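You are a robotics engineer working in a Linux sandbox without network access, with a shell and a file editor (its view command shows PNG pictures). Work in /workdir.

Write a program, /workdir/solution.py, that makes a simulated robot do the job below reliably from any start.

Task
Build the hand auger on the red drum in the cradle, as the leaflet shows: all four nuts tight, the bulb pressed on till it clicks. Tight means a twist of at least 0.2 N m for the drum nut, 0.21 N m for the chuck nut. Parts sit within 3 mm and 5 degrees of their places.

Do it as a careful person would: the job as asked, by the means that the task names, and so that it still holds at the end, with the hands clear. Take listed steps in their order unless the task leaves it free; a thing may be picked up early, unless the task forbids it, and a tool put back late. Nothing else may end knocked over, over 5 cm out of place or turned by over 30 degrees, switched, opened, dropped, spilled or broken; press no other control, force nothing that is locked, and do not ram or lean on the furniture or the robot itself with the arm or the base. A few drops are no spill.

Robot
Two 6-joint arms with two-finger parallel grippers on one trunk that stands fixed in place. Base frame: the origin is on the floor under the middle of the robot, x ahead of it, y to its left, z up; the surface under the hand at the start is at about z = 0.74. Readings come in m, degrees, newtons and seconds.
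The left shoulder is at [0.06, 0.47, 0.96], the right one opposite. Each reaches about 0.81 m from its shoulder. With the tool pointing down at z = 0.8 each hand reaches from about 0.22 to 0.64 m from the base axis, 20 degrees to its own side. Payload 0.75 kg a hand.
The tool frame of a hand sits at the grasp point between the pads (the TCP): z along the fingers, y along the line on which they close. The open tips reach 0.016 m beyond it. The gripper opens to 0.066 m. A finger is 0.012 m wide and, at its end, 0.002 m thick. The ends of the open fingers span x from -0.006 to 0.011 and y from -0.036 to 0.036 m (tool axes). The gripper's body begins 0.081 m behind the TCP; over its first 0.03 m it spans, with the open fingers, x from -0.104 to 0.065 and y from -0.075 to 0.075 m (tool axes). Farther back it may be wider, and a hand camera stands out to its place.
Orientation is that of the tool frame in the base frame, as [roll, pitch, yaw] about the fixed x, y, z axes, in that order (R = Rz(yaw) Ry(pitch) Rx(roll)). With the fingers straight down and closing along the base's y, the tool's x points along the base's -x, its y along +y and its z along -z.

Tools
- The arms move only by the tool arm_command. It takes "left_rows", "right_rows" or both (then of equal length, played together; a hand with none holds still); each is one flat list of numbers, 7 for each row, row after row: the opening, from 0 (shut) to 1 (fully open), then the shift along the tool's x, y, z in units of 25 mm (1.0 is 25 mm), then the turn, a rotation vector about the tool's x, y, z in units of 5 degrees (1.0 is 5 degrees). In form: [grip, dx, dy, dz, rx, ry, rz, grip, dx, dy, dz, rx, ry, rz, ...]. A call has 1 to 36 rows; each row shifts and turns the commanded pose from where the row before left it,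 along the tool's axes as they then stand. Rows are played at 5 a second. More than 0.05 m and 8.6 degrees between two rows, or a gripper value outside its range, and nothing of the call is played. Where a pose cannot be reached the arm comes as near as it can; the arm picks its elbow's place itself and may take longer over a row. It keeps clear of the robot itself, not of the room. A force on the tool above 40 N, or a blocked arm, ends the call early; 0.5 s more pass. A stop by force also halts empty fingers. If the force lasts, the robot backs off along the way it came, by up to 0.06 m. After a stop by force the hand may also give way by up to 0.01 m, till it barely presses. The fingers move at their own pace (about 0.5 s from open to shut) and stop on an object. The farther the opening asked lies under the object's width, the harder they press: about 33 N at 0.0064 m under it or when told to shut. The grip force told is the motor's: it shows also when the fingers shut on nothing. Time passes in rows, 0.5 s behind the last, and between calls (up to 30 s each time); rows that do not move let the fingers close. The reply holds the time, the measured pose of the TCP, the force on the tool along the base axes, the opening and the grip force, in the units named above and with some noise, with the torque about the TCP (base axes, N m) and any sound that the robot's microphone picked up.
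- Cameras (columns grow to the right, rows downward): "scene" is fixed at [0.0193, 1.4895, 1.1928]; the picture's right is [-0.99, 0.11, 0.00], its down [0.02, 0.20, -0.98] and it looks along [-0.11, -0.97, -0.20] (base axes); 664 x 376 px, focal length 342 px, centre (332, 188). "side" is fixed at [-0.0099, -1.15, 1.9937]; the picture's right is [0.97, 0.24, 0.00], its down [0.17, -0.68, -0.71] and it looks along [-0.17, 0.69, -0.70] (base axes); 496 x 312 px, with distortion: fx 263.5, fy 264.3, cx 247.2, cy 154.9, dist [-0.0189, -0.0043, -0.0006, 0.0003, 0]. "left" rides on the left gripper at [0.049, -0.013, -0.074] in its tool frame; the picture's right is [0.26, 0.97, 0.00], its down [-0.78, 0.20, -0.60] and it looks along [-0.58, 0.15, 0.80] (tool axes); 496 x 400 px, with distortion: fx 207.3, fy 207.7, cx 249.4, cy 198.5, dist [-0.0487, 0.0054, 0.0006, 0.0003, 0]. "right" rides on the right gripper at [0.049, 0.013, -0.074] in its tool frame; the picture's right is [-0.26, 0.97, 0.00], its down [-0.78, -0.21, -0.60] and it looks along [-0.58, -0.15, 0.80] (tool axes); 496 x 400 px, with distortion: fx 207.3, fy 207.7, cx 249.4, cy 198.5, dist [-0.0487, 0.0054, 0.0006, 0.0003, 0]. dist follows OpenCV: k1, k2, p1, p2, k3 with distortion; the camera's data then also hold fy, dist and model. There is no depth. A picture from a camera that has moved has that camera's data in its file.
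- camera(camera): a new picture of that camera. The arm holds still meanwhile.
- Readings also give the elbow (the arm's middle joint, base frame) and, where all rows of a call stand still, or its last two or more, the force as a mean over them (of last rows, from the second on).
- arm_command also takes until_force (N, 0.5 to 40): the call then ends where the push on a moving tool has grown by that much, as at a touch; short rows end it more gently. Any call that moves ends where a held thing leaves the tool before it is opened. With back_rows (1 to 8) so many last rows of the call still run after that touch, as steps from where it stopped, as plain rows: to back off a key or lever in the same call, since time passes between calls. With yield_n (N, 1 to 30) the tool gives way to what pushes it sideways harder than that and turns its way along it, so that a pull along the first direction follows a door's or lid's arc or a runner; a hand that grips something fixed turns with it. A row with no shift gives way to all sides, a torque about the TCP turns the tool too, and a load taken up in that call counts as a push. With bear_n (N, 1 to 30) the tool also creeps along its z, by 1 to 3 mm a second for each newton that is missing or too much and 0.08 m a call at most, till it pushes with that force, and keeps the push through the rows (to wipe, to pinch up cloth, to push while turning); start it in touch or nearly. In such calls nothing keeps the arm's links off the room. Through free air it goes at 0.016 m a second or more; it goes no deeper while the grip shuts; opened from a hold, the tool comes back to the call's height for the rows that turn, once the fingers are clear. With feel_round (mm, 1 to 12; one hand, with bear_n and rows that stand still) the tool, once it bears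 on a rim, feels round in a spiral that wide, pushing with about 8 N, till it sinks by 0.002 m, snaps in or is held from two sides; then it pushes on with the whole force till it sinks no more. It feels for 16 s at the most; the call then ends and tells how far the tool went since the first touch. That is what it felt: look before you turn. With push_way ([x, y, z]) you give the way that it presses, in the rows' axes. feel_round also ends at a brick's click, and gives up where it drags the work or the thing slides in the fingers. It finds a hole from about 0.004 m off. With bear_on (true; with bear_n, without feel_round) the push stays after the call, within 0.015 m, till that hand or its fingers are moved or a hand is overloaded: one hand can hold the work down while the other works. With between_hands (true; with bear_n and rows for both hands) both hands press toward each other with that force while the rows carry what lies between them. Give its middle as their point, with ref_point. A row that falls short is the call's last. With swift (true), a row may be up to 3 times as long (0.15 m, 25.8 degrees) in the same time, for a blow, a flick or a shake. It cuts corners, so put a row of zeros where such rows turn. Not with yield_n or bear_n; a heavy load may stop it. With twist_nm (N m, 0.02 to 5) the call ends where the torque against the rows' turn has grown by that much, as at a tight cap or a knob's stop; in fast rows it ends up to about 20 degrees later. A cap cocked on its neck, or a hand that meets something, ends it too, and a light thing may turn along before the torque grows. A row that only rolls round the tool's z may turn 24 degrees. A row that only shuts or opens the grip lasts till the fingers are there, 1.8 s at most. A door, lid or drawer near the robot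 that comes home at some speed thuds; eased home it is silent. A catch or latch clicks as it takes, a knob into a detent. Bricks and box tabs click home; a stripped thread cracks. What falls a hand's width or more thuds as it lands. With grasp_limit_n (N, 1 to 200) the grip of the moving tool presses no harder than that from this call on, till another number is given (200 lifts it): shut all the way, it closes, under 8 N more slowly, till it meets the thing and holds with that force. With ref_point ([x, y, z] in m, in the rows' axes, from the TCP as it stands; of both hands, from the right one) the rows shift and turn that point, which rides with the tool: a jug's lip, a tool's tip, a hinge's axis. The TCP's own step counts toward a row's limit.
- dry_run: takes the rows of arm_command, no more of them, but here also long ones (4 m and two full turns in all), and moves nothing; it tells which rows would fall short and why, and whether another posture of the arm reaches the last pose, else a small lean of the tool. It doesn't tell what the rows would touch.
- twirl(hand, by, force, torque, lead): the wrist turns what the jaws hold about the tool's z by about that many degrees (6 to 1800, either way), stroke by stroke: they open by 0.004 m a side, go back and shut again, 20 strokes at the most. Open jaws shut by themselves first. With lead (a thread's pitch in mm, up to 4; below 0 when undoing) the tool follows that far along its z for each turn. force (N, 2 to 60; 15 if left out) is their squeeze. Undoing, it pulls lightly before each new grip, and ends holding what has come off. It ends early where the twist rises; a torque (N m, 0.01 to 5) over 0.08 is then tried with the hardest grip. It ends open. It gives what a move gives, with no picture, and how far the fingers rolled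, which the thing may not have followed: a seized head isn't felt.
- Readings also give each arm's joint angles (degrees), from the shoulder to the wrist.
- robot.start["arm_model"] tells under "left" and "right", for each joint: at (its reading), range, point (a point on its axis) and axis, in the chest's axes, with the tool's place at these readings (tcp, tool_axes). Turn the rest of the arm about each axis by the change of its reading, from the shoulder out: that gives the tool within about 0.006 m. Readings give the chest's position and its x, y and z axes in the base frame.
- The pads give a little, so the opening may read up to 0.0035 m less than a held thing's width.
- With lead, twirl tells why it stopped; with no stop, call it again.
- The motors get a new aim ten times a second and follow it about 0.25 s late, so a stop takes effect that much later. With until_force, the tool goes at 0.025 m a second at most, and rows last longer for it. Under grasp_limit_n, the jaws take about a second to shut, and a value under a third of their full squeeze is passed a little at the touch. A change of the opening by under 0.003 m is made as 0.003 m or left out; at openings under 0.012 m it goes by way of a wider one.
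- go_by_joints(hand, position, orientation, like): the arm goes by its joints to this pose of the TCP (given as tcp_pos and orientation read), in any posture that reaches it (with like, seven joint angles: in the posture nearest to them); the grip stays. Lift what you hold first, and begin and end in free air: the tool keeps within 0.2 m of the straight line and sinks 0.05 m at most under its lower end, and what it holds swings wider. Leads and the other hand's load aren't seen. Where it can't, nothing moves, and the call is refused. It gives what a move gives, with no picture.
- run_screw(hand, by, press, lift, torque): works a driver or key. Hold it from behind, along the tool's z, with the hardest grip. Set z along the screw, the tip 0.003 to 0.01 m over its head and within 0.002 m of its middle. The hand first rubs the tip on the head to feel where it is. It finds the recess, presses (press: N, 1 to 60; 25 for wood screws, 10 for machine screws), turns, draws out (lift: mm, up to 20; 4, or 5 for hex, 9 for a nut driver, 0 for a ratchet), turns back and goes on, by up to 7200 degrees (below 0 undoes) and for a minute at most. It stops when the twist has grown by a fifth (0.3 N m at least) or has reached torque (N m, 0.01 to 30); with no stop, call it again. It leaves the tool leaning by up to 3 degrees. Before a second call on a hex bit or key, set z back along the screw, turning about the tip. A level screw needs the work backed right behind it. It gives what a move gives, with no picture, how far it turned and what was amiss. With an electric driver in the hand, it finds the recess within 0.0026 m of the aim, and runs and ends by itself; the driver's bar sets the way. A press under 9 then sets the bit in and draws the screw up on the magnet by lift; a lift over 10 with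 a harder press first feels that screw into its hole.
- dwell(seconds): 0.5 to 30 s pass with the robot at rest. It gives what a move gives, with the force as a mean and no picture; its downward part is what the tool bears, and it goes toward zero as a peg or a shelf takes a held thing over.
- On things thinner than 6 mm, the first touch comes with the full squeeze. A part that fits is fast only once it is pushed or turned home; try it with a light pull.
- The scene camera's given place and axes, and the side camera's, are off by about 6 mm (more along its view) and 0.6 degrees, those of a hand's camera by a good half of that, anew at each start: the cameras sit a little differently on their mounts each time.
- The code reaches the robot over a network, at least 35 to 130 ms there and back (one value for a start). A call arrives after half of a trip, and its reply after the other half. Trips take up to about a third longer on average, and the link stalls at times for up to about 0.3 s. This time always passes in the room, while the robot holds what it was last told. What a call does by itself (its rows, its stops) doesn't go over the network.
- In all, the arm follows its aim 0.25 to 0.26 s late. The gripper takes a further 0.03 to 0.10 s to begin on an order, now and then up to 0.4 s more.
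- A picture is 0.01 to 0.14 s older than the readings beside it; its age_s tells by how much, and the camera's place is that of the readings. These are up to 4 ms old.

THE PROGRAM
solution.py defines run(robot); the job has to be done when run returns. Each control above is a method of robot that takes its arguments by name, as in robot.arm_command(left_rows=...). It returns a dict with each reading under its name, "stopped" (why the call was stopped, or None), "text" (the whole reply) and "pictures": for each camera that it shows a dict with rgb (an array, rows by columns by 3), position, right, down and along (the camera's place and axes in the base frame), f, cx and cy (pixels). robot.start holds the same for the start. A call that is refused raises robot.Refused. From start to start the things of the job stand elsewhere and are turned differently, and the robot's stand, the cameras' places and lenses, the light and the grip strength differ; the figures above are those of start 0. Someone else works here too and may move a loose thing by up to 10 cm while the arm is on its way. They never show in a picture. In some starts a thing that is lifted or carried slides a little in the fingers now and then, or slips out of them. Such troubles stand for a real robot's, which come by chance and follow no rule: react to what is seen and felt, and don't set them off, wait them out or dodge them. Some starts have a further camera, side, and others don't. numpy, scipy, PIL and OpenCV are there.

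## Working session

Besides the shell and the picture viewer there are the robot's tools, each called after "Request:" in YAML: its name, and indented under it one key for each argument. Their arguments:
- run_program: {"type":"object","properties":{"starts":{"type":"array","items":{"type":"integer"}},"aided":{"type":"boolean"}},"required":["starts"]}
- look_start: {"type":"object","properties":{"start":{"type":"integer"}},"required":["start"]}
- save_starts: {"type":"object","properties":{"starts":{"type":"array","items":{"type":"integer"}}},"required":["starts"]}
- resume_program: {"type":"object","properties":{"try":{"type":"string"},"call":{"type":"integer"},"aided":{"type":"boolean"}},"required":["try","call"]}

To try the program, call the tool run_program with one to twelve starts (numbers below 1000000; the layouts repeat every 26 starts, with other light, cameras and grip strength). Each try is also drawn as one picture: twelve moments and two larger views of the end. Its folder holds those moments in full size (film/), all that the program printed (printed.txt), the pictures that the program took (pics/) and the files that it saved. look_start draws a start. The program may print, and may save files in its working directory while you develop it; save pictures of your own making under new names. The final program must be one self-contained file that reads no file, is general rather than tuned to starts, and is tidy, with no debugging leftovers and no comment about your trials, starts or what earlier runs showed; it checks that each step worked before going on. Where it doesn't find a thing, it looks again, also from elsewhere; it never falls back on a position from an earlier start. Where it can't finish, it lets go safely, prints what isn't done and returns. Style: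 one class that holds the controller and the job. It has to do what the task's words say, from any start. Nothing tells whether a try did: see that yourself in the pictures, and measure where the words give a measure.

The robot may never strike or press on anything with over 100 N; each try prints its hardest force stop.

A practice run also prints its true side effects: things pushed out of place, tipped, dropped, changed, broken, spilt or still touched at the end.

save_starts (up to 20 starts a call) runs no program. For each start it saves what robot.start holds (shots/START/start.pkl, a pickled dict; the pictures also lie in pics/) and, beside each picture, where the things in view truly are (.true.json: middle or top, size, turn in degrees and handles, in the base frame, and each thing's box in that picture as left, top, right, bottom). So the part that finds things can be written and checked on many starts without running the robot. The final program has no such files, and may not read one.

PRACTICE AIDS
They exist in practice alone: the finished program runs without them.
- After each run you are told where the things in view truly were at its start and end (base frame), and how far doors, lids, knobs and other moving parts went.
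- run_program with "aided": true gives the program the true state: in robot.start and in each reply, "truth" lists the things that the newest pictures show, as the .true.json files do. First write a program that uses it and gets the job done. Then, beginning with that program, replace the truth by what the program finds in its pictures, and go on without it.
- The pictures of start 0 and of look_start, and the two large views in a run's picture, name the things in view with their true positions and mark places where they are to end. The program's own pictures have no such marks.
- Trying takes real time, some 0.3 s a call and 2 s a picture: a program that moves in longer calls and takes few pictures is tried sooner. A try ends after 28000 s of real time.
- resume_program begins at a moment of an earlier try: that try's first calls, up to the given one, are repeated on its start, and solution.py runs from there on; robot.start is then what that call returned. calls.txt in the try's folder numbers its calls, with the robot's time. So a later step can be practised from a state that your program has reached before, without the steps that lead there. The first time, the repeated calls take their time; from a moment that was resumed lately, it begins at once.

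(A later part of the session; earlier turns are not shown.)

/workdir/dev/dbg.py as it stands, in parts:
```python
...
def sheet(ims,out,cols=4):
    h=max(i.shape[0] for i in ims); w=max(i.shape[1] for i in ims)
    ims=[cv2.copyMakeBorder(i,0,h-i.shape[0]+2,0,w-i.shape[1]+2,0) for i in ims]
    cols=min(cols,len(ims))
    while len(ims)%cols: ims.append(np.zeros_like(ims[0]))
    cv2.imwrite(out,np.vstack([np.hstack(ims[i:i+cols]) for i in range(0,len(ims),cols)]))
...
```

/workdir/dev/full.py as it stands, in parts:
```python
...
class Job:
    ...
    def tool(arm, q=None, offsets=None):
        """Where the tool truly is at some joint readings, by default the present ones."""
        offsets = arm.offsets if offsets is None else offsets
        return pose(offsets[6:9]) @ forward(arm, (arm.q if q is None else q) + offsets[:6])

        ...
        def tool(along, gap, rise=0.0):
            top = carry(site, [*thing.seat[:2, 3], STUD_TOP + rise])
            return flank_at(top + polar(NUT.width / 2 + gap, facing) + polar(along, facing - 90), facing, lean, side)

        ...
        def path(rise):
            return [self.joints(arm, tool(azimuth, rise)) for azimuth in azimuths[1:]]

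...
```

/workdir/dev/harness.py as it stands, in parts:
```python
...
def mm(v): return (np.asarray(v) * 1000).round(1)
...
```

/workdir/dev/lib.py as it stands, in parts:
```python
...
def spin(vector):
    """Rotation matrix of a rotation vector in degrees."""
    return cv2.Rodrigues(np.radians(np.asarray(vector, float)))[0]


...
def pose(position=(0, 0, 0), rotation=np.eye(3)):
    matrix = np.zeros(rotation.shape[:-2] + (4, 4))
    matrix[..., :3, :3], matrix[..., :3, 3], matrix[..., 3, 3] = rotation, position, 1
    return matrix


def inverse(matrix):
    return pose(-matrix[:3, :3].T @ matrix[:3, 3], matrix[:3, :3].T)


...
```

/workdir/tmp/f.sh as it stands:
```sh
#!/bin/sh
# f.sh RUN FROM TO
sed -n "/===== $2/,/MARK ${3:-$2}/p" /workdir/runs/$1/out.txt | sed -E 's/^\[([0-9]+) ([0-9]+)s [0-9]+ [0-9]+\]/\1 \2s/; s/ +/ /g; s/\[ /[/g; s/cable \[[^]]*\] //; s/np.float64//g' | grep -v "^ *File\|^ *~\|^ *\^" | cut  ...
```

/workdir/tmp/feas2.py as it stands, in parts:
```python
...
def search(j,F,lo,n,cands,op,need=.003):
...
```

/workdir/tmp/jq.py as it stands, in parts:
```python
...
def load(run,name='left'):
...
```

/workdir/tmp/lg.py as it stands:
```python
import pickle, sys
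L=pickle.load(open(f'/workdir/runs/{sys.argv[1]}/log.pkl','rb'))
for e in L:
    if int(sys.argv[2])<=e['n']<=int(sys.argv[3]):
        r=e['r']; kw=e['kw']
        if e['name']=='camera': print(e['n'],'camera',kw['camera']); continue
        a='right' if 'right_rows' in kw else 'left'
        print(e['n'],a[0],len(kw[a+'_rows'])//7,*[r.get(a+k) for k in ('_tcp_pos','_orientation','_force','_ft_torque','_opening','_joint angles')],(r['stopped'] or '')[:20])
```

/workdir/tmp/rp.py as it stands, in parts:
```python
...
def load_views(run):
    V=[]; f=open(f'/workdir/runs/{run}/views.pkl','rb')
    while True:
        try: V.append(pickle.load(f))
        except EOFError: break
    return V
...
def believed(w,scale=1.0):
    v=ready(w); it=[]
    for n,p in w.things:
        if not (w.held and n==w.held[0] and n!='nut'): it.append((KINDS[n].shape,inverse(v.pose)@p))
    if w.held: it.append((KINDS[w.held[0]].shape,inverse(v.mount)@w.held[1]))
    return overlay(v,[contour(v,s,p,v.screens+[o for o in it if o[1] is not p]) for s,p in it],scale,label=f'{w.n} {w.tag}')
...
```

```bash
cd /workdir; cut -c1-200 runs/051*/out.txt
```

```text
[108 347s 0 0] start q [-47.53  43.17  63.83] aim-q [-0.46 -6.98 -1.51] tau [ -0.87 -11.29  -4.29] F [9.9, -8.4, -18.9] z 0.9309 
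[109 348s 2 0] up0 q [-47.54  43.12  63.5 ] aim-q [-0.45 -7.52 -1.18] tau [ -0.3  -12.29  -4.45] F [11.1, -11.3, -20.2] z 0.9331 
[110 350s 4 0] up1 q [-47.56  43.08  63.36] aim-q [-0.44 -8.08 -1.04] tau [ -0.28 -12.82  -3.39] F [17.8, -18.7, -19.4] z 0.9342 
  [111] stopped: stopped in row 2 (left hand): the arm was blocked; the commanded pose is now the measured one
[111 351s 6 0] up2 q [-47.57  43.1   63.31] aim-q [-0.12 -1.94 -0.82] tau [-0.22 -1.72 -2.  ] F [-5.1, 6.2, -4.6] z 0.9326 stopped in row 2 (left hand): the arm was blocked; the commanded pose 
[112 352s 8 0] el0 q [-47.56  43.08  63.06] aim-q [-0.13 -1.92 -2.07] tau [-0.43 -1.57 -2.72] F [-8.8, 10.8, -5.4] z 0.9343 
[113 352s 10 0] el1 q [-47.56  43.06  61.39] aim-q [-0.13 -1.91 -1.9 ] tau [-0.12 -1.62 -2.9 ] F [-10.3, 11.6, -6.0] z 0.9444 
[114 353s 12 0] el2 q [-47.54  43.09  59.67] aim-q [-0.15 -1.94 -1.68] tau [-0.33 -1.4  -3.46] F [-13.9, 16.1, -7.0] z 0.9539 
[115 354s 13 0] el3 q [-47.54  43.02  58.32] aim-q [-0.14 -1.87 -1.83] tau [-0.36 -1.6  -2.97] F [-11.0, 13.0, -6.7] z 0.9627 
[116 355s 15 0] up0 q [-47.54  43.02  57.87] aim-q [-0.15 -2.66 -1.38] tau [-0.37 -3.   -2.1 ] F [-2.1, 3.3, -6.4] z 0.9655 
[117 356s 17 0] up1 q [-47.55  43.04  57.78] aim-q [-0.14 -3.48 -1.29] tau [-0.49 -4.46 -2.25] F [1.6, -0.4, -7.9] z 0.9658 
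[118 357s 19 0] up2 q [-47.6   43.02  57.73] aim-q [-0.08 -4.26 -1.24] tau [-0.92 -5.33 -3.27] F [-0.8, 3.4, -10.5] z 0.9663 
[119 358s 21 0] up3 q [-47.59  43.    57.16] aim-q [-0.09 -5.04 -0.67] tau [-0.2  -6.46 -3.83] F [-1.5, 2.2, -12.5] z 0.9694 
[120 359s 22 0] up4 q [-47.6   42.97  57.08] aim-q [-0.09 -5.81 -0.59] tau [ 0.41 -8.27 -1.99] F [13.4, -15.8, -10.4] z 0.9702 
[121 360s 24 0] up5 q [-47.59  42.9   57.26] aim-q [-0.1  -6.54 -0.77] tau [ 0.05 -9.98 -0.94] F [24.8, -27.3, -9.8] z 0.97 
  [122] stopped: stopped in row 2 (left hand): the force on the tool passed its limit at 40 N (the readings are from 
[122 361s 26 0] up6 q [-47.63  42.87  57.43] aim-q [-0.12 -1.87 -0.66] tau [-0.22 -1.59 -1.48] F [-3.1, 4.0, -4.1] z 0.9676 stopped in row 2 (left hand): the force on the tool passed its limit a
[123 362s 28 0] up7 q [-47.62  42.84  57.49] aim-q [-0.13 -2.64 -0.71] tau [-0.62 -2.9  -2.29] F [-3.1, 5.1, -6.7] z 0.9673 
[124 363s 29 0] up8 q [-47.61  42.88  57.35] aim-q [-0.13 -3.48 -0.58] tau [-0.29 -4.18 -0.28] F [11.4, -11.7, -3.9] z 0.9675 
[125 364s 31 0] up9 q [-47.63  42.86  57.4 ] aim-q [-0.12 -4.26 -0.63] tau [ 0.66 -6.11 -0.72] F [13.5, -16.6, -6.3] z 0.9676 
[125 364s 31 0] end MB 153
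```

```bash
cd /workdir; cat > tmp/mo.py <<'E'
import sys, pickle, glob, numpy as np
sys.path.insert(0,'/workdir/dev')
from lib import *
def moment(q, m):
    q1,q2,q3,q4=np.radians(q[1:5]); a=q1+q2
    rad=np.sin(a)*np.cos(q4)+np.cos(a)*np.sin(q4)*np.cos(q3)
    re=.3*np.sin(q1)+.0595*np.cos(q1)
    return .79*(.27*np.sin(q1)+.02*np.cos(q1))+(1.345+m)*re+(.32+.3*m)*np.sin(a)+(.06+.2*m)*rad
for run in sorted(glob.glob('/workdir/runs/0[45]*_start*')):
    try: L=pickle.load(open(run+'/log.pkl','rb'))
    except Exception: continue
    out=[]; prev=None
    for e in L:
        if e['name']!='arm_command' or 'coil' not in e['tag']: continue
        a='right' if 'right_rows' in e['kw'] else 'left'; r=e['r']
        j=r[a+'_joint angles']; q=np.array([-j[0],j[1],j[3],j[4],j[5],j[6]])
        held=.004<r[a+'_opening']<.007
        if held and prev is not None and prev[0]==a and prev[2]:
            d=q[1]-prev[1][1]
            if d<-.25 or r['stopped']: out.append(f"{moment(prev[1],.53):.2f}>{moment(q,.53):.2f}:{d:.1f}{'!' if r['stopped'] else ''}")
        prev=(a,q,held)
    if out: print(run[14:], *out[:9])
E
python tmp/mo.py
```

```text
046_start0 1.03>1.02:-2.6
046_start15 0.97>0.96:-2.3 0.96>0.97:-0.4
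046_start18 0.88>0.87:-3.0
046_start20 0.98>0.96:-2.8 0.96>1.14:16.4! 1.14>1.13:-2.0 1.13>1.13:-0.5
046_start7 0.97>0.96:-2.1 0.96>0.96:-1.1
047_start0 1.04>1.03:-1.8
047_start15 0.98>0.97:-3.0 0.98>0.97:-0.9 0.97>0.96:-0.3
047_start16 0.98>0.97:-2.4
047_start18 0.89>0.88:-2.7
047_start5 0.82>0.80:-3.3 0.80>0.78:-2.8
047_start6 0.90>0.89:-2.3 0.89>0.82:-6.7 0.82>0.81:-1.0 0.82>0.81:-1.2 0.82>0.81:-1.0 0.81>0.79:-1.2
048_start26 1.04>1.03:-2.0 1.07>1.06:-0.6
048_start28 1.06>1.05:-2.1
048_start29 1.06>1.06:-2.2
048_start35 0.90>0.88:-2.8 0.88>0.88:-1.5
048_start39 0.94>0.93:-2.8 1.05>1.05:-0.4 1.06>1.05:-0.3
048_start6 0.89>0.88:-2.5 0.88>0.81:-6.9
049_start31 0.82>0.80:-3.0 0.80>0.79:-2.5
049_start33 0.96>0.95:-2.8 0.93>0.30:-41.7 0.98>0.97:-2.6 0.97>0.96:-2.1
049_start34 0.72>0.71:-3.3 0.98>0.98:-0.3 0.98>0.97:-0.5
049_start36 1.17>1.19:0.2! 1.19>1.20:0.4! 1.20>1.20:0.4! 1.20>1.20:0.1! 1.20>1.19:0.2! 1.19>1.18:0.0! 1.18>1.19:0.1! 1.19>1.22:4.5! 1.22>1.23:0.8!
049_start38 0.93>0.92:-2.5
049_start41 0.95>0.95:-0.6 0.95>0.29:-44.3 0.98>0.97:-2.5 0.97>0.96:-2.2
049_start42 0.98>0.97:-2.5 0.96>0.95:-2.4 0.95>0.92:-4.0 0.97>0.97:-2.5 1.06>1.06:-0.4
049_start46 0.95>0.95:-1.2 0.95>0.29:-43.1 1.00>0.99:-2.9 1.13>1.12:-2.0
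049_start55 1.06>1.05:-2.3 1.13>1.12:-0.4
050_start62 1.11>0.30:-61.7 1.12>1.13:-0.3 1.13>1.14:-0.3! 1.14>1.15:-0.3! 1.15>1.14:-0.1! 1.14>1.13:-0.2! 1.13>1.12:-1.5 1.13>1.13:-0.3 1.13>1.14:-0.3!
050_start63 0.88>0.86:-2.9 0.86>0.81:-5.0
050_start66 1.04>1.03:-2.0 1.03>0.94:-8.2 0.94>0.93:-0.9
050_start69 1.00>0.99:-2.2
050_start70 0.88>0.87:-2.5 0.87>0.89:-0.3
050_start71 0.92>0.90:-3.0
050_start73 0.92>0.90:-3.0
050_start74 1.02>1.01:-2.6 1.01>0.99:-2.5
050_start75 0.78>0.76:-3.5
050_start76 0.95>0.93:-3.2 1.09>1.08:-0.5
```

```bash
cd /workdir; cat tmp/rp.py | head -60; python - <<'E'
exec(open('/workdir/tmp/rp.py').read())
V={v.n:v for v in load_views('050_start70')}; W={v.n:v for v in load_views('050_start73')}
print([n for n in V if 130<n<204],[n for n in W if 1045<n<1080])
sheet([believed(V[n],.8) for n in (134,136,139,163,174)]+[believed(W[n],.8) for n in (1047,1049,1052,1054,1055,1071)],"/workdir/tmp/v.png",4)
E
```

```text
import sys; sys.path[:0]=['/workdir/tmp','/workdir/dev']
exec(open('/workdir/dev/full.py').read()+open('/workdir/dev/harness.py').read())
from dbg import overlay, sheet
from tt import *
def load_views(run):
    V=[]; f=open(f'/workdir/runs/{run}/views.pkl','rb')
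    while True:
        try: V.append(pickle.load(f))
        except EOFError: break
    return V
def ready(w):
    v=Bag(**vars(w)); v.rgb=w.rgb.astype(np.float32); v.screens=list(zip(FINGERS,finger_places(w.mount,w.opening))); v.mount=inverse(w.tool)@w.pose; return v
class Rb:
    Refused=Exception
def replay(run,state,C=None):
    r=Rb(); r.start=pickle.load(open(f'/workdir/shots/{int(run.split("start")[1])%26}/start.pkl','rb'))
    j=(C or Dev).resume(r,f'/workdir/runs/{run}/state_{state}.pkl'); j.V={v.n:v for v in load_views(run)}; j.queue=[]
    def look(arm):
        w=j.V[j.queue.pop(0)]; assert w.arm==arm.name; v=Bag(**vars(w)); v.rgb=w.rgb.astype(np.float32); v.arm=arm; arm.q=v.q; arm.opening=v.opening
        v.pose=j.eye(arm); v.mount=inverse(j.tool(arm))@v.pose; v.screens=list(zip(FINGERS,finger_places(arm.mount,arm.opening))); j.robot.truth=w.truth; return v
    j.look=look; return j
def arm_of(j,n): return next(a for a in j.arms if a.name==j.V[n].arm)
LAST={}
_fit=fit
def fit(layout,*a,**k):
    r=_fit(layout,*a,**k); r.items=layout(r.x); return r
def show(items,scale=480,label=None,margin=15):
    out=[]
    for v in {id(i[0]):i[0] for i in items}.values():
        out.append(overlay(v,[contour(*i) for i in items if i[0] is v],scale,margin,label=label))
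    return out
def believed(w,scale=1.0):
    v=ready(w); it=[]
    for n,p in w.things:
        if not (w.held and n==w.held[0] and n!='nut'): it.append((KINDS[n].shape,inverse(v.pose)@p))
    if w.held: it.append((KINDS[w.held[0]].shape,inverse(v.mount)@w.held[1]))
    return overlay(v,[contour(v,s,p,v.screens+[o for o in it if o[1] is not p]) for s,p in it],scale,label=f'{w.n} {w.tag}')
def gauged(i):
    run=rundir(i).split('/')[-1]; d=pickle.load(open(rundir(i)+'/state_gauged.pkl','rb'))[1]; V=load_views(run)
    j=Job.__new__(Job)
    for v in V:
        a=next(a for a in d['arms'] if a.name==v.arm); v.rgb=v.rgb.astype(np.float32); v.arm=a; v.pose=j.eye(a,v.q); v.mount=inverse(j.tool(a,v.q))@v.pose
        v.screens=list(zip(FINGERS,finger_places(a.mount,v.opening)))
    return V,d
PAL=np.array([(0,0,0),(150,200,150),(60,110,160),(0,0,255),(0,230,255),(90,40,40),(255,255,255)],np.uint8)
def lab_img(v): return cv2.rotate(PAL[v.labels],cv2.ROTATE_180)
[131, 134, 136, 139, 141, 142, 163, 165, 166, 174, 175, 176, 183, 184, 185, 203] [1047, 1049, 1052, 1054, 1055, 1071, 1074, 1075]
```

View /workdir/tmp/v.png

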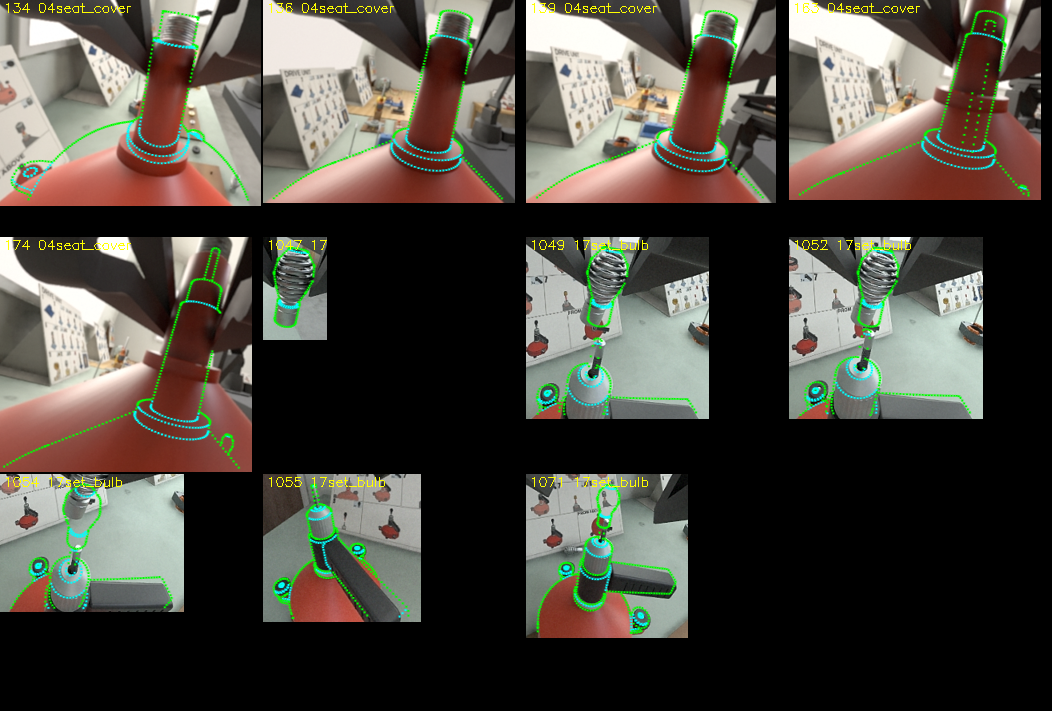

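```bash
cd /workdir; python - <<'E'
import re,glob
for f in sorted(glob.glob('runs/0[45]*/out.txt')):
    if int(f[5:8])<47: continue
    tag=''; out=[]
    for l in open(f):
        m=re.search(r'===== (\d+)(\w+) ?(\w*)',l)
        if m: tag=m.group(3) or m.group(2)
        m=re.search(r'\[(\d+) .*\]   grasp ([\d.]+) ([\d.]+) open ([\d.]+) [\d.]+ lean \[([^\]]*)\] (up\d+ )?e\[([^\]]*)\]( tilt\d+)?',l)
        if m:
            d,s=float(m.group(2)),float(m.group(3)); up=int((m.group(6) or 'up0')[2:]); t=int((m.group(8) or ' tilt0')[5:]); e=[round(float(x)) for x in m.group(7).split()]
            if d>4 or abs(up-t)>4 or s<.45: out.append(f'{m.group(1)}:{tag} d{d:.0f} s{s} up{up}/{t} ez{e[2]}')
        if 'slipped' in l and 'TROUBLE' in l: out.append('SLIP '+tag)
    if out: print(f[5:-8],' | '.join(out))
E
```

```text
048_start35 SLIP chuck
049_start33 SLIP coil | 342:nut d3 s0.74 up0/5 ez0 | 630:grip d6 s0.79 up4/6 ez9 | 655:grip d4 s0.77 up0/0 ez2
049_start34 140:coil d24 s0.52 up0/0 ez-14 | 172:cover d28 s0.43 up23/35 ez56 | 174:cover d24 s0.35 up21/33 ez53 | 177:cover d16 s0.53 up15/12 ez25 | 182:cover d1 s0.24 up0/0 ez8
049_start38 279:nut d12 s0.56 up102/77 ez0 | 281:nut d1 s0.59 up95/84 ez0
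049_start41 SLIP coil | 567:nut d0 s0.44 up0/0 ez0
049_start42 85:coil d14 s0.64 up4/0 ez-12 | 107:coil d32 s0.69 up4/0 ez-28 | 109:coil d0 s0.68 up0/5 ez-25 | 130:coil d12 s0.62 up6/0 ez-7 | 134:coil d29 s0.81 up4/4 ez-28 | 166:cover d7 s0.83 up0/0 ez9 | 787:grip d14 s0.74 up5/0 ez3 | 790:grip d14 s0.75 up0/5 ez4 | 815:grip d5 s0.79 up4/5 ez10 | 835:grip d7 s0.83 up0/0 ez0
049_start46 SLIP coil | 728:collet d3 s0.96 up0/5 ez0 | 731:collet d1 s0.98 up0/5 ez1
049_start55 190:cover d6 s0.85 up6/6 ez11 | 192:cover d5 s0.81 up0/0 ez2 | 636:grip d7 s0.66 up6/7 ez14 | 638:grip d12 s0.64 up0/0 ez3 | 640:grip d15 s0.75 up0/0 ez2 | 666:grip d4 s0.71 up0/0 ez2 | 669:grip d5 s0.8 up0/0 ez2
050_start62 SLIP coil
050_start63 583:grip d16 s0.79 up0/0 ez1
050_start66 935:bulb d4 s0.72 up0/0 ez0
050_start69 185:cover d31 s0.48 up22/36 ez53 | 187:cover d15 s0.66 up13/15 ez28 | 192:cover d8 s0.7 up0/0 ez2 | 218:cover d13 s0.77 up0/0 ez3 | 242:cover d5 s0.87 up0/0 ez2 | 730:grip d6 s0.8 up0/0 ez1
050_start70 134:cover d26 s0.72 up20/20 ez36 | 139:cover d7 s0.63 up5/4 ez11 | 163:cover d4 s0.14 up4/5 ez-13 | 174:cover d1 s0.05 up0/0 ez-18 | 183:cover d0 s0.05 up0/0 ez-18
050_start73 694:ring d11 s0.85 up8/8 ez4 | 808:chuck d21 s0.86 up0/0 ez3 | 1049:bulb d1 s0.49 up0/10 ez6 | 1052:bulb d39 s0.59 up12/9 ez-22
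050_start75 135:cover d8 s0.86 up0/0 ez6 | 623:grip d5 s0.68 up4/0 ez4 | 626:grip d2 s0.46 up0/10 ez21 | 629:grip d11 s0.65 up10/10 ez20 | 705:chuck d8 s0.92 up0/0 ez1
050_start76 108:coil d26 s0.84 up0/0 ez-26 | 708:chuck d7 s0.84 up0/0 ez1
```

```bash
cd /workdir; cat dev/geo.py | sed -n 1,310p
```

```text
from itertools import product
from types import SimpleNamespace as Bag

import cv2
import numpy as np
from scipy.ndimage import distance_transform_edt, map_coordinates
from scipy.optimize import least_squares
from scipy.spatial import ConvexHull
from scipy.spatial.transform import Rotation

MM = 0.001
UP = np.array([0.0, 0.0, 1.0])


# ---------------------------------------------------------------- frames

def unit(v):
    return v / np.maximum(np.linalg.norm(v, axis=-1, keepdims=True), 1e-12)


def turn(axis, degrees):
    """Rotation matrix about the x, y or z axis."""
    c, s = np.cos(np.radians(degrees)), np.sin(np.radians(degrees))
    if axis == 'x':
        return np.array([[1, 0, 0], [0, c, -s], [0, s, c]])
    if axis == 'y':
        return np.array([[c, 0, s], [0, 1, 0], [-s, 0, c]])
    return np.array([[c, -s, 0], [s, c, 0], [0, 0, 1]])


def spin(vector):
    """Rotation matrix of a rotation vector in degrees."""
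    return cv2.Rodrigues(np.radians(np.asarray(vector, float)))[0]


def spin_of(rotation):
    return np.degrees(Rotation.from_matrix(rotation).as_rotvec())


def pose(position=(0, 0, 0), rotation=np.eye(3)):
    matrix = np.zeros(rotation.shape[:-2] + (4, 4))
    matrix[..., :3, :3], matrix[..., :3, 3], matrix[..., 3, 3] = rotation, position, 1
    return matrix


def inverse(matrix):
    return pose(-matrix[:3, :3].T @ matrix[:3, 3], matrix[:3, :3].T)


def carry(matrix, points):
    return np.asarray(points) @ matrix[:3, :3].T + matrix[:3, 3]


def nudged(matrix, change):
    """A pose shifted (m) and turned (degrees) about its own origin, along the outer axes."""
    return pose(matrix[:3, 3] + change[:3], spin(change[3:6]) @ matrix[:3, :3])


def wrap(degrees, period=360):
    return (degrees + period / 2) % period - period / 2


def heading(v):
    return np.degrees(np.arctan2(v[1], v[0]))


def polar(radius, degrees, z=0.0):
    return np.array([radius * np.cos(np.radians(degrees)), radius * np.sin(np.radians(degrees)), z])


# ---------------------------------------------------------------- solids

def lathe(outline, at=(0, 0, 0)):
    """A solid of revolution about z from a closed (radius, height) outline in mm."""
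    return Bag(outline=np.array(outline, float) * MM, at=np.array(at, float) * MM)


def hull(corners):
    """A convex solid from its corners in mm."""
    points = np.array(corners, float) * MM
    convex = ConvexHull(points)
    edges = []
    for face, (simplex, neighbours) in enumerate(zip(convex.simplices, convex.neighbors)):
        for k, other in enumerate(neighbours):
            if other > face and convex.equations[face, :3] @ convex.equations[other, :3] < 0.995:
                edges.append((*points[np.delete(simplex, k)], convex.equations[face, :3], convex.equations[other, :3]))
    return Bag(outline=None, planes=np.unique(convex.equations.round(7), axis=0), edges=np.array(edges), points=points)


def wire(*lines):
    """Bare straight edges between corners in mm, which hide nothing."""
    return Bag(outline=None, planes=None, lines=np.array(lines, float) * MM)


def placed(shape, place):
    """The solids of an upright shape, moved to a place."""
    return [hull(carry(place, solid.points) / MM) if solid.outline is None else Bag(outline=solid.outline, at=carry(place, solid.at))
            for solid in shape]


def cast(shape, origin, rays):
    """Distance along each unit ray to the first surface of a shape (a list of solids)."""
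    nearest = np.full(len(rays), np.inf)
    with np.errstate(all='ignore'):
        for solid in shape:
            if solid.outline is None and solid.planes is None:
                continue
            if solid.outline is None:
                slope = rays @ solid.planes[:, :3].T
                t = -(solid.planes[:, :3] @ origin + solid.planes[:, 3]) / slope
                enter, leave = np.where(slope < 0, t, 0).max(1), np.where(slope >= 0, t, np.inf).min(1)
                nearest = np.minimum(nearest, np.where((enter < leave) & (enter > 0), enter, np.inf))
                continue
            o = origin - solid.at
            a, b, c = (rays[:, :2] ** 2).sum(1), rays[:, :2] @ o[:2], o[:2] @ o[:2]
            for (r0, z0), (r1, z1) in zip(solid.outline, np.roll(solid.outline, -1, 0)):
                if z0 == z1:
                    t = (z0 - o[2]) / rays[:, 2]
                    square = a * t * t + 2 * b * t + c
                    hits = [(t, (square - r0 * r0) * (square - r1 * r1) <= 0)]
                elif r0 or r1:
                    k = (r1 - r0) / (z1 - z0)
                    u, v = k * rays[:, 2], r0 + k * (o[2] - z0)
                    root = np.sqrt((b - u * v) ** 2 - (a - u * u) * (c - v * v))
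                    both = [(u * v - b + s * root) / (a - u * u) for s in (-1, 1)]
                    hits = [(t, (o[2] + t * rays[:, 2] - z0) * (o[2] + t * rays[:, 2] - z1) <= 0) for t in both]
                else:
                    continue
                for t, valid in hits:
                    nearest = np.where(valid & (t > 0) & (t < nearest), t, nearest)
    return nearest


def edge_points(shape, eye, spacing):
    """Points and tangents on the creases and limbs of a shape as it is seen from the eye; a soft crease has a short tangent."""
    points, tangents = [], []

    def line(a, b):
        count = int(np.linalg.norm(np.cross(b - a, unit(a - eye))) / spacing + 0.5)
        if count:
            points.append(a + np.outer((np.arange(count) + 0.5) / count, b - a))
            tangents.append(np.tile(unit(b - a), (count, 1)))

    for solid in shape:
        if solid.outline is None and solid.planes is None:
            for a, b in solid.lines:
                line(a, b)
            continue
        if solid.outline is None:
            for a, b, one, two in solid.edges:
                facing = one @ (eye - a), two @ (eye - a)
                if max(facing) > 0 and (min(facing) < 0 or one @ two < 0.6):
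                    line(a, b)
            continue
        o = eye - solid.at
        sides = unit(np.roll(solid.outline, -1, 0) - solid.outline)
        for (r0, z0), (r1, z1), bend in zip(solid.outline, np.roll(solid.outline, -1, 0), (sides * np.roll(sides, 1, 0)).sum(1)):
            if r0:
                angles = np.linspace(0, 2 * np.pi, max(10, int(2 * np.pi * r0 / spacing)), endpoint=False)
                ring = np.c_[np.cos(angles), np.sin(angles), 0 * angles]
                points.append(solid.at + r0 * ring + z0 * UP)
                tangents.append(np.cross(UP, ring) * (1 if bend < 0.85 else 0.1))
            if z1 > z0 and (r0 or r1):
                cosine = (r0 + (r1 - r0) / (z1 - z0) * (o[2] - z0)) / max(np.hypot(o[0], o[1]), 1e-9)
                for side in (-1, 1) if abs(cosine) < 1 else ():
                    angle = heading(o) + side * np.degrees(np.arccos(cosine))
                    line(solid.at + polar(r0, angle, z0), solid.at + polar(r1, angle, z1))
    return np.vstack(points), np.vstack(tangents)


# ---------------------------------------------------------------- pictures

def make_view(picture):
    """A picture with its lens and its camera's pose as read."""
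    rotation = Rotation.from_matrix(np.array([picture['right'], picture['down'], picture['along']]).T).as_matrix()
    return Bag(rgb=np.asarray(picture['rgb']).astype(np.float32), pose=pose(picture['position'], rotation),
               focal=np.array([picture['f'], picture.get('fy', picture['f'])]),
               centre=np.array([picture['cx'], picture['cy']]), dist=np.array(picture.get('dist', np.zeros(5)), float))


def distort(view, xy):
    k1, k2, p1, p2, k3 = view.dist
    x, y = xy[..., 0], xy[..., 1]
    r = np.minimum(x * x + y * y, 4)
    scale = 1 + r * (k1 + r * (k2 + r * k3))
    return np.stack([x * scale + 2 * p1 * x * y + p2 * (r + 2 * x * x), y * scale + 2 * p2 * x * y + p1 * (r + 2 * y * y)], -1)


def project(view, points):
    """Pixels of points that are given in the camera's frame."""
    return distort(view, points[..., :2] / np.maximum(points[..., 2:], 1e-4)) * view.focal + view.centre - 0.5


def rays_of(view, pixels):
    wanted = (np.asarray(pixels, float) + 0.5 - view.centre) / view.focal
    xy = wanted
    for _ in range(6):
        xy = xy + wanted - distort(view, xy)
    return unit(np.concatenate([xy, np.ones_like(xy[..., :1])], -1))


def sample(image, pixels):
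    flat = np.asarray(pixels, np.float32).reshape(len(pixels), -1, 2)
    values = cv2.remap(image, flat, None, cv2.INTER_LINEAR, borderMode=cv2.BORDER_REPLICATE)
    return values.reshape(pixels.shape[:-1] + image.shape[2:])


def depth_of(things, rays):
    """Distance to the nearest of some (shape, pose in the camera's frame) along each ray."""
    depth = np.full(len(rays), np.inf)
    for shape, place in things:
        depth = np.minimum(depth, cast(shape, inverse(place)[:3, 3], rays @ place[:3, :3]))
    return depth


def contour(view, shape, place, screens=(), step=2.5):
    """The visible edges of a shape at a pose in the camera's frame; screens may hide some of them."""
    eye = inverse(place)[:3, 3]
    local, tangents = edge_points(shape, eye, step * np.linalg.norm(eye) / view.focal[0])
    points = carry(place, local)
    pixels = project(view, points)
    along = project(view, carry(place, local + 1e-4 * tangents)) - pixels
    normals = unit(along[:, ::-1] * [1, -1])
    reach = np.linalg.norm(points, axis=1)
    keep = (points[:, 2] > 0.01) & (pixels > 4).all(1) & (pixels < np.array(view.rgb.shape[1::-1]) - 5).all(1)
    local, pixels, normals, reach = local[keep], pixels[keep], normals[keep], reach[keep]
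    sharp = np.linalg.norm(tangents[keep], axis=1) > 0.5
    offsets = np.array([-0.1, 0.1, -1.5, 1.5])
    rays = rays_of(view, pixels + offsets[:, None, None] * normals).reshape(-1, 3)
    own = depth_of([(shape, place)], rays).reshape(4, -1) - reach
    other = depth_of(screens, rays).reshape(4, -1) - reach
    slack = 0.004 * reach + 0.3 * MM
    keep = (own[:2].max(0) > -slack) & (other.min(0) > -3 * MM)
    side = np.isinf(own[1]).astype(int) - np.isinf(own[0])
    inner = (side == 0) & np.isfinite(own).any(0)
    keep &= ~inner | np.isfinite(own).all(0) & sharp
    normals = normals * np.where(side < 0, -1, 1)[:, None]
    return Bag(local=local[keep], pixels=pixels[keep], normals=normals[keep], outer=~inner[keep])


def edge_strength(view, pixels, normals, reach):
    """Colour slope across each edge point, every half pixel within reach of it."""
    steps = np.arange(-reach - 1, reach + 1.01, 0.5)
    line = pixels[:, None] + steps[:, None] * normals[:, None]
    aside = normals[:, None, ::-1] * [1, -1]
    colours = sum(sample(view.rgb, line + k * aside) for k in (-0.9, 0, 0.9)) / 3
    slope = (colours[:, 4:] + colours[:, 3:-1] - colours[:, 1:-3] - colours[:, :-4]) / 3
    return steps[2:-2], np.linalg.norm(slope, axis=2)


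def match_edges(view, edges, reach):
    """For each edge point the offset to the picture's likeliest edge, and how much to trust it."""
    steps, strength = edge_strength(view, edges.pixels, edges.normals, np.ceil(reach) + 1)
    left, middle, right = strength[:, :-2], strength[:, 1:-1], strength[:, 2:]
    score = ((middle >= left) & (middle > right)) * middle / (middle + 25) * np.exp(-(steps[1:-1] / reach) ** 2)
    rows, best = np.arange(len(score)), score.argmax(1)
    a, b, c = left[rows, best], middle[rows, best], right[rows, best]
    offset = steps[1:-1][best] + 0.25 * (a - c) / np.minimum(a - 2 * b + c, -1e-6)
    trust = (score[rows, best] > 0) * np.clip((b - 4) / 12, 0, 1)
    return np.where(trust > 0, offset, 0), trust


def fit(layout, spread, reaches=(5, 3, 2, 1.5, 1.5), start=None):
    """Fits parameters so that modelled edges meet those in the pictures.

    layout(x) lists (view, shape, pose in the camera's frame, screens); spread is each parameter's prior deviation from zero.
    """
    spread = np.array(spread, float)
    x = np.zeros(len(spread)) if start is None else np.array(start, float)
    result = Bag(x=x, score=0.0, scores=[0.0] * len(layout(x)), covariance=np.diag(spread ** 2))
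    for reach in reaches:
        items = layout(x)
        varied = [layout(x + 0.01 * spread * e) for e in np.eye(len(x))]
        slopes, offsets, weights, scores = [], [], [], []
        for k, (view, shape, place, screens) in enumerate(items):
            edges = contour(view, shape, place, screens)
            if len(edges.local) < 3:
                scores.append(0.0)
                continue
            offset, trust = match_edges(view, edges, reach)
            moved = np.array([project(view, carry(other[k][2], edges.local)) for other in varied])
            slopes.append(((moved - edges.pixels) * edges.normals).sum(2).T / 0.01)
            offsets.append(offset)
            weights.append(trust * np.where(edges.outer, 1.0, 0.4))
            scores.append(np.average(trust * (abs(offset) < 1), weights=np.where(edges.outer, 1.0, 0.2)))
        if not slopes:
            return result
        slope, offset, weight = np.vstack(slopes), np.concatenate(offsets), np.concatenate(weights)
        step = np.zeros(len(x))
        for scale in np.array([1, 0.6, 0.4, 0.3, 0.3]) * reach:
            w = weight / (1 + ((offset - slope @ step) / scale) ** 2) ** 2
            normal = slope.T @ (slope * w[:, None]) + np.eye(len(x))
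            step = np.linalg.solve(normal, slope.T @ (w * offset) - x / spread)
        x = x + step * spread
        result = Bag(x=x, score=float(np.mean(scores)), scores=scores, covariance=np.linalg.inv(normal) * np.outer(spread, spread))
    return result


def best_shift(view, edges, reach):
    """The shift in the picture, within reach, that lays the edge points best on edges."""
    smooth = cv2.GaussianBlur(view.rgb, (0, 0), 1.0)
    dx, dy = (cv2.copyMakeBorder(cv2.Sobel(smooth, -1, k, 1 - k, scale=1 / 8), *[reach + 1] * 4, cv2.BORDER_CONSTANT) for k in (1, 0))
    total = np.zeros((2 * reach + 1,) * 2)
    for (u, v), (nx, ny), outer in zip(edges.pixels.round().astype(int) + 1, edges.normals, edges.outer):
        window = slice(v, v + 2 * reach + 1), slice(u, u + 2 * reach + 1)
        across = np.linalg.norm(dx[window] * nx + dy[window] * ny, axis=2)
        along = np.linalg.norm(dx[window] * ny - dy[window] * nx, axis=2)
        total += (1.0 if outer else 0.4) * np.maximum(across - along, 0) / (across + 8)
    v, u = np.unravel_index(total.argmax(), total.shape)
    return np.array([u, v]) - reach, total.max() / max(np.where(edges.outer, 1.0, 0.4).sum(), 1)
```

```bash
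cd /workdir; sh tmp/f.sh 050_start69 04 04 150 | head -40; cat > tmp/pa.py <<'E'
exec(open('/workdir/tmp/rp.py').read())
run=sys.argv[1]; a,b=int(sys.argv[2]),int(sys.argv[3])
L={e['n']:e for e in pickle.load(open(f'/workdir/runs/{run}/log.pkl','rb'))}; V={v.n:v for v in load_views(run)}
v=V[max(n for n in V if n<a)]; G=v.held[1]; nm=v.arm
def P(r): return pose(r[nm+'_tcp_pos'],Rotation.from_euler('xyz',r[nm+'_orientation'],degrees=True).as_matrix())
T=P(L[a-1]['r']); corr=v.tool@inverse(T)
for n in range(a,b+1):
    e=L[n]
    if e['name']!='arm_command' or nm+'_rows' not in e['kw']: continue
    for k,row in enumerate(np.reshape(e['kw'][nm+'_rows'],(-1,7))):
        T=T@pose(row[1:4]*.025,spin(row[4:]*5)); W=corr@T@G
        if k%2==0: print(n,k,mm(W[:3,3]).round(),round(np.degrees(np.arccos(W[2,2]))), end=' | ')
    print('\nend',mm((corr@P(e['r'])@G)[:3,3]).round())
print([(n,mm(p[:3,3]).round().tolist()) for n,p in v.things if n in ('drum','coil','cover')])
E
python tmp/pa.py 050_start69 183 184; python tmp/pa.py 050_start70 132 133
```

```text
167 373s ===== 04seat_cover cover
171 387s find cover moved [-2. 1. 2.] 0.92 e[-4. 4. 3.]
171 387s plan cover [411. 362. 743.] left cost 0.66 hold 0 tilt 45 az 123 direct
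173 401s confirm True [2.8 -0.4 -0.1] [0.81] e[-1. 4. 3.]
175 404s confirm True [-0. 0.1 -0.6] [0.84 0.82] e[-1. 4. 2.]
182 411s grasp 0.8 0.83 open 0.0244 30.8 lean [-0.2 0. ] e[-0. 3. 3.] yaw 68 97.0
185 423s grasp 31.1 0.48 open 0.0241 31.1 lean [8.5 -19.4] up22 e[4. -4. 53.] tilt36 yaw -136 -105.0
187 428s grasp 15.1 0.66 open 0.0241 30.9 lean [8. -10.1] up13 e[1. 4. 28.] tilt15 yaw -120 -86.0
189 436s grasp 3.0 0.67 open 0.0241 31.2 lean [1.6 -1.6] e[-0. 5. 6.] yaw -119 -85.0
189 436s bring az -50 q [-32. 11. 101. -122. 19. 122.] turned -120
192 445s grasp 7.6 0.7 open 0.0241 31.2 lean [0.4 -0.3] e[0. 6. 2.] yaw -127 -85.0
195 450s inspect [0.2 -0.6 2.7] [-0.1 -0.1 -0.3] part [-0. 0.2 0.3] [-0. -0.3 -0.1] wit [-0.2 -0.3 2.3] [0. 0. 0.7 0.78 0.82 0.84]
212 476s lower [-0.5 1. 2.2] -> [-0.3 -0.8 1.4] foot z 76.4 F [-0.2, 1.1, 2.9]
212 476s TROUBLE a straight way is out of reach ['seat_cover', 'lower', 'lower', 'straight']
212 476s recover ['cover', None]
218 493s grasp 13.0 0.77 open 0.0241 30.7 lean [1. -2.] e[-1. 7. 3.] yaw 176 -130.0
220 497s grasp 0.3 0.73 open 0.0241 30.7 lean [0.1 -0.3] e[-2. 7. 4.] yaw -172 -118.0
220 497s bring az -83 q [16. 34. 121. -80. 87. 153.] turned 120
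224 507s lower [-0.5 1. 2.2] -> [-0.9 0.7 -4.9] foot z -62.9 F [-9.3, -1.8, 13.2]
233 528s find cover moved [-2. -3. 1.] 0.92 e[-4. 4. 4.]
233 528s plan cover [412. 359. 744.] left cost 0.65 hold 0 tilt 45 az -158 direct
236 545s confirm True [3.2 0.2 -0.5] [0.85] e[-1. 4. 3.]
238 547s confirm True [-0.2 -0.3 -0.7] [0.85 0.84] e[-1. 4. 2.]
242 552s grasp 4.6 0.87 open 0.0238 30.8 lean [0.2 0.2] e[-0. 4. 2.] yaw -153 -119.0
245 562s grasp 0.4 0.8 open 0.0238 31.5 lean [-0.1 0.2] e[0. 6. 3.] yaw 0 34.0
245 562s bring az -5 q [-48. 24. 59. 31. 64. -51.] turned 0
248 570s grasp 0.1 0.83 open 0.0238 30.4 lean [0.1 -0.1] e[1. 6. 2.] yaw 1 34.0
250 570s inspect [-0.1 0.4 2.3] [-0.2 0.1 -0.5] part [-0. 0. 0.1] [-0. 0. -0.] wit [0.9 -0.5 1.8] [0. 0. 0.83 0.85 0.95 0.85]
267 597s lower [-0.2 -0.4 -0.2] -> [0.8 0.1 1.8] foot z 75.5 F [1.8, -2.2, 3.8]
270 602s lower [-0.2 -0.4 -0.2] -> [0.9 0.2 0.3] foot z 36.9 F [0.2, -1.7, 2.8]
272 603s grasp 0.1 0.87 open 0.0238 30.9 lean [-0.2 0. ] e[2. 5. 3.] yaw 0 33.0
274 603s inspect [0.3 1.4 -0.2] [0. 0. -1.5] part [0. -0. 0.] [-0.6 0. -0.6] wit [1.2 0.1 -0.4] [0. 0.49 0.87 0.91 0.83 0.82]
277 610s lower [-0. -0.1 0.4] -> [-1.7 1.8 -10.4] foot z 20.7 F [-3.0, 2.4, 6.5]
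279 612s grasp 0.5 0.88 open 0.0238 30.9 lean [0.4 -0.1] e[2. 5. 4.] yaw -1 31.0
281 612s inspect [-0.1 0.6 0.4] [0. -0. -1.3] part [0. 0. -0.] [-0.7 -0. -0.7] wit [0.9 0.2 -1.2] [0. 0.53 0.86 0.9 0.81 0.9 ]
289 624s lower [-0.1 1.2 -1. ] -> [-0.2 -0.1 -0.1] foot z 11.0 F [1.2, -1.1, 4.0]
291 628s lower [-0.1 1.2 -1. ] -> [-1.8 0.1 -5. ] foot z 1.4 F [-0.4, -0.3, 6.4]
297 640s inspect [-0.4 0.5 -1.3] [0. 0.2 0. ] [0.82 0.88 0.81] seat 1.2 ([0.519, 0.111, 0.866], 30.0, 0)
297 640s MARK 04Traceback (most recent call last):
  File "/workdir/tmp/pa.py", line 6, in <module>
    T=P(L[a-1]['r']); corr=v.tool@inverse(T)
  File "/workdir/tmp/pa.py", line 5, in P
    def P(r): return pose(r[nm+'_tcp_pos'],Rotation.from_euler('xyz',r[nm+'_orientation'],degrees=True).as_matrix())
                          ~^^^^^^^^^^^^^^^
KeyError: 'left_tcp_pos'
Traceback (most recent call last):
  File "/workdir/tmp/pa.py", line 6, in <module>
    T=P(L[a-1]['r']); corr=v.tool@inverse(T)
  File "/workdir/tmp/pa.py", line 5, in P
    def P(r): return pose(r[nm+'_tcp_pos'],Rotation.from_euler('xyz',r[nm+'_orientation'],degrees=True).as_matrix())
                          ~^^^^^^^^^^^^^^^
KeyError: 'left_tcp_pos'
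```

```bash
cd /workdir; sed -i "s/T=P(L\[a-1\]\['r'\])/T=P(L[a-2]['r'])/" tmp/pa.py; python tmp/pa.py 050_start69 183 184; python tmp/pa.py 050_start70 132 133;  python tmp/lg.py 050_start69 181 184; python tmp/lg.py 050_start70 130 133; python tmp/lg.py 049_start34 168 171
```

```text
183 0 [414. 360. 801.] 0 | 183 2 [406. 364. 854.] 0 | 183 4 [393. 369. 906.] 0 | 183 6 [375. 377. 955.] 0 | 183 8 [375. 367. 938.] 4 | 183 10 [375. 351. 933.] 9 | 183 12 [374. 336. 929.] 15 | 183 14 [374. 321. 927.] 20 | 183 16 [373. 306. 925.] 25 | 183 18 [372. 292. 925.] 29 | 183 20 [372. 280. 925.] 34 | 183 22 [371. 268. 926.] 37 | 183 24 [371. 256. 927.] 41 | 183 26 [372. 241. 930.] 45 | 183 28 [374. 223. 933.] 49 | 183 30 [380. 207. 937.] 51 | 183 32 [388. 193. 940.] 50 | 183 34 [399. 179. 943.] 47 | 
end [405. 176. 960.]
184 0 [415. 165. 946.] 43 | 184 2 [433. 150. 950.] 36 | 184 4 [456. 135. 957.] 28 | 184 6 [480. 118. 966.] 19 | 184 8 [507. 102. 978.] 10 | 184 10 [521.  94. 986.] 5 | 
end [ 517.   99. 1004.]
[('drum', [526.0, 105.0, 803.0]), ('coil', [527.0, 104.0, 784.0]), ('cover', [414.0, 362.0, 742.0])]
132 0 [380. 382. 799.] 1 | 132 2 [381. 385. 851.] 1 | 132 4 [376. 389. 903.] 1 | 132 6 [363. 394. 955.] 1 | 132 8 [360. 380. 937.] 7 | 132 10 [353. 354. 933.] 18 | 132 12 [345. 330. 934.] 28 | 132 14 [338. 310. 937.] 38 | 132 16 [332. 294. 943.] 47 | 132 18 [328. 281. 949.] 54 | 132 20 [326. 271. 955.] 59 | 132 22 [326. 264. 960.] 63 | 132 24 [329. 258. 963.] 64 | 132 26 [335. 253. 965.] 64 | 132 28 [344. 247. 965.] 61 | 132 30 [357. 241. 963.] 56 | 132 32 [372. 232. 962.] 50 | 132 34 [390. 221. 960.] 42 | 
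end [396. 219. 978.]
133 0 [411. 207. 961.] 33 | 133 2 [433. 191. 963.] 24 | 133 4 [457. 173. 970.] 13 | 133 6 [482. 154. 980.] 2 | 
end [477. 160. 996.]
[('drum', [473.0, 145.0, 803.0]), ('coil', [473.0, 145.0, 784.0]), ('cover', [376.0, 381.0, 743.0])]
181 l 6 [0.4159, 0.3531, 0.8742] [-178.0, 44.2, -54.0] [1.1, -0.4, -7.3] [-0.23, -0.19, -0.03] 0.0244 [28.4, 37.2, 0.0, 81.9, -19.8, 100.8, 156.9] 
182 camera left
183 l 36 [0.4709, 0.1876, 1.0363] [-165.2, 5.3, 177.4] [-5.0, 3.5, -2.3] [0.16, 0.13, -0.04] 0.0244 [30.3, 19.8, 0.0, 68.9, 10.8, 79.9, 26.1] 
184 l 11 [0.522, 0.1051, 1.1079] [-177.1, 46.2, 119.4] [-12.8, 7.6, -3.9] [0.39, 0.23, -0.08] 0.0241 [30.4, 21.5, 0.0, 63.0, 28.5, 58.1, -38.5] 
130 l 6 [0.3844, 0.3809, 0.88] [-176.6, 47.2, -56.9] [-0.7, 0.5, -8.7] [-0.26, -0.2, -0.05] 0.0244 [28.9, 30.8, 0.0, 94.2, -23.5, 96.8, 156.7] 
131 camera left
132 l 36 [0.4482, 0.1944, 1.0589] [-157.0, 14.4, 125.5] [-14.4, 6.2, -7.5] [0.19, 0.15, -0.08] 0.0244 [24.4, 22.0, 0.0, 63.9, 26.9, 93.6, -31.2] 
133 l 8 [0.4734, 0.1532, 1.0943] [-179.8, 41.7, 81.0] [-15.4, 7.2, -7.0] [0.37, 0.25, -0.12] 0.0241 [23.1, 23.6, 0.0, 60.3, 40.4, 85.5, -75.4] 
168 l 6 [0.34, 0.3053, 0.8803] [-178.3, 46.2, -67.5] [0.1, -0.2, -7.5] [-0.31, -0.11, 0.02] 0.0241 [42.3, 29.7, 0.0, 95.4, -19.6, 97.2, 159.2] 
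169 camera left
170 l 36 [0.447, 0.1224, 1.07] [-164.3, 28.9, 129.4] [-14.2, 6.6, -6.1] [0.33, 0.29, -0.11] 0.0241 [33.2, 16.4, 0.0, 72.2, 25.0, 70.0, -25.7] 
171 l 5 [0.475, 0.1036, 1.101] [178.5, 43.8, 103.7] [-11.3, 7.0, -4.2] [0.36, 0.23, -0.15] 0.0241 [31.8, 16.8, 0.0, 70.3, 31.9, 61.7, -51.4] 
```

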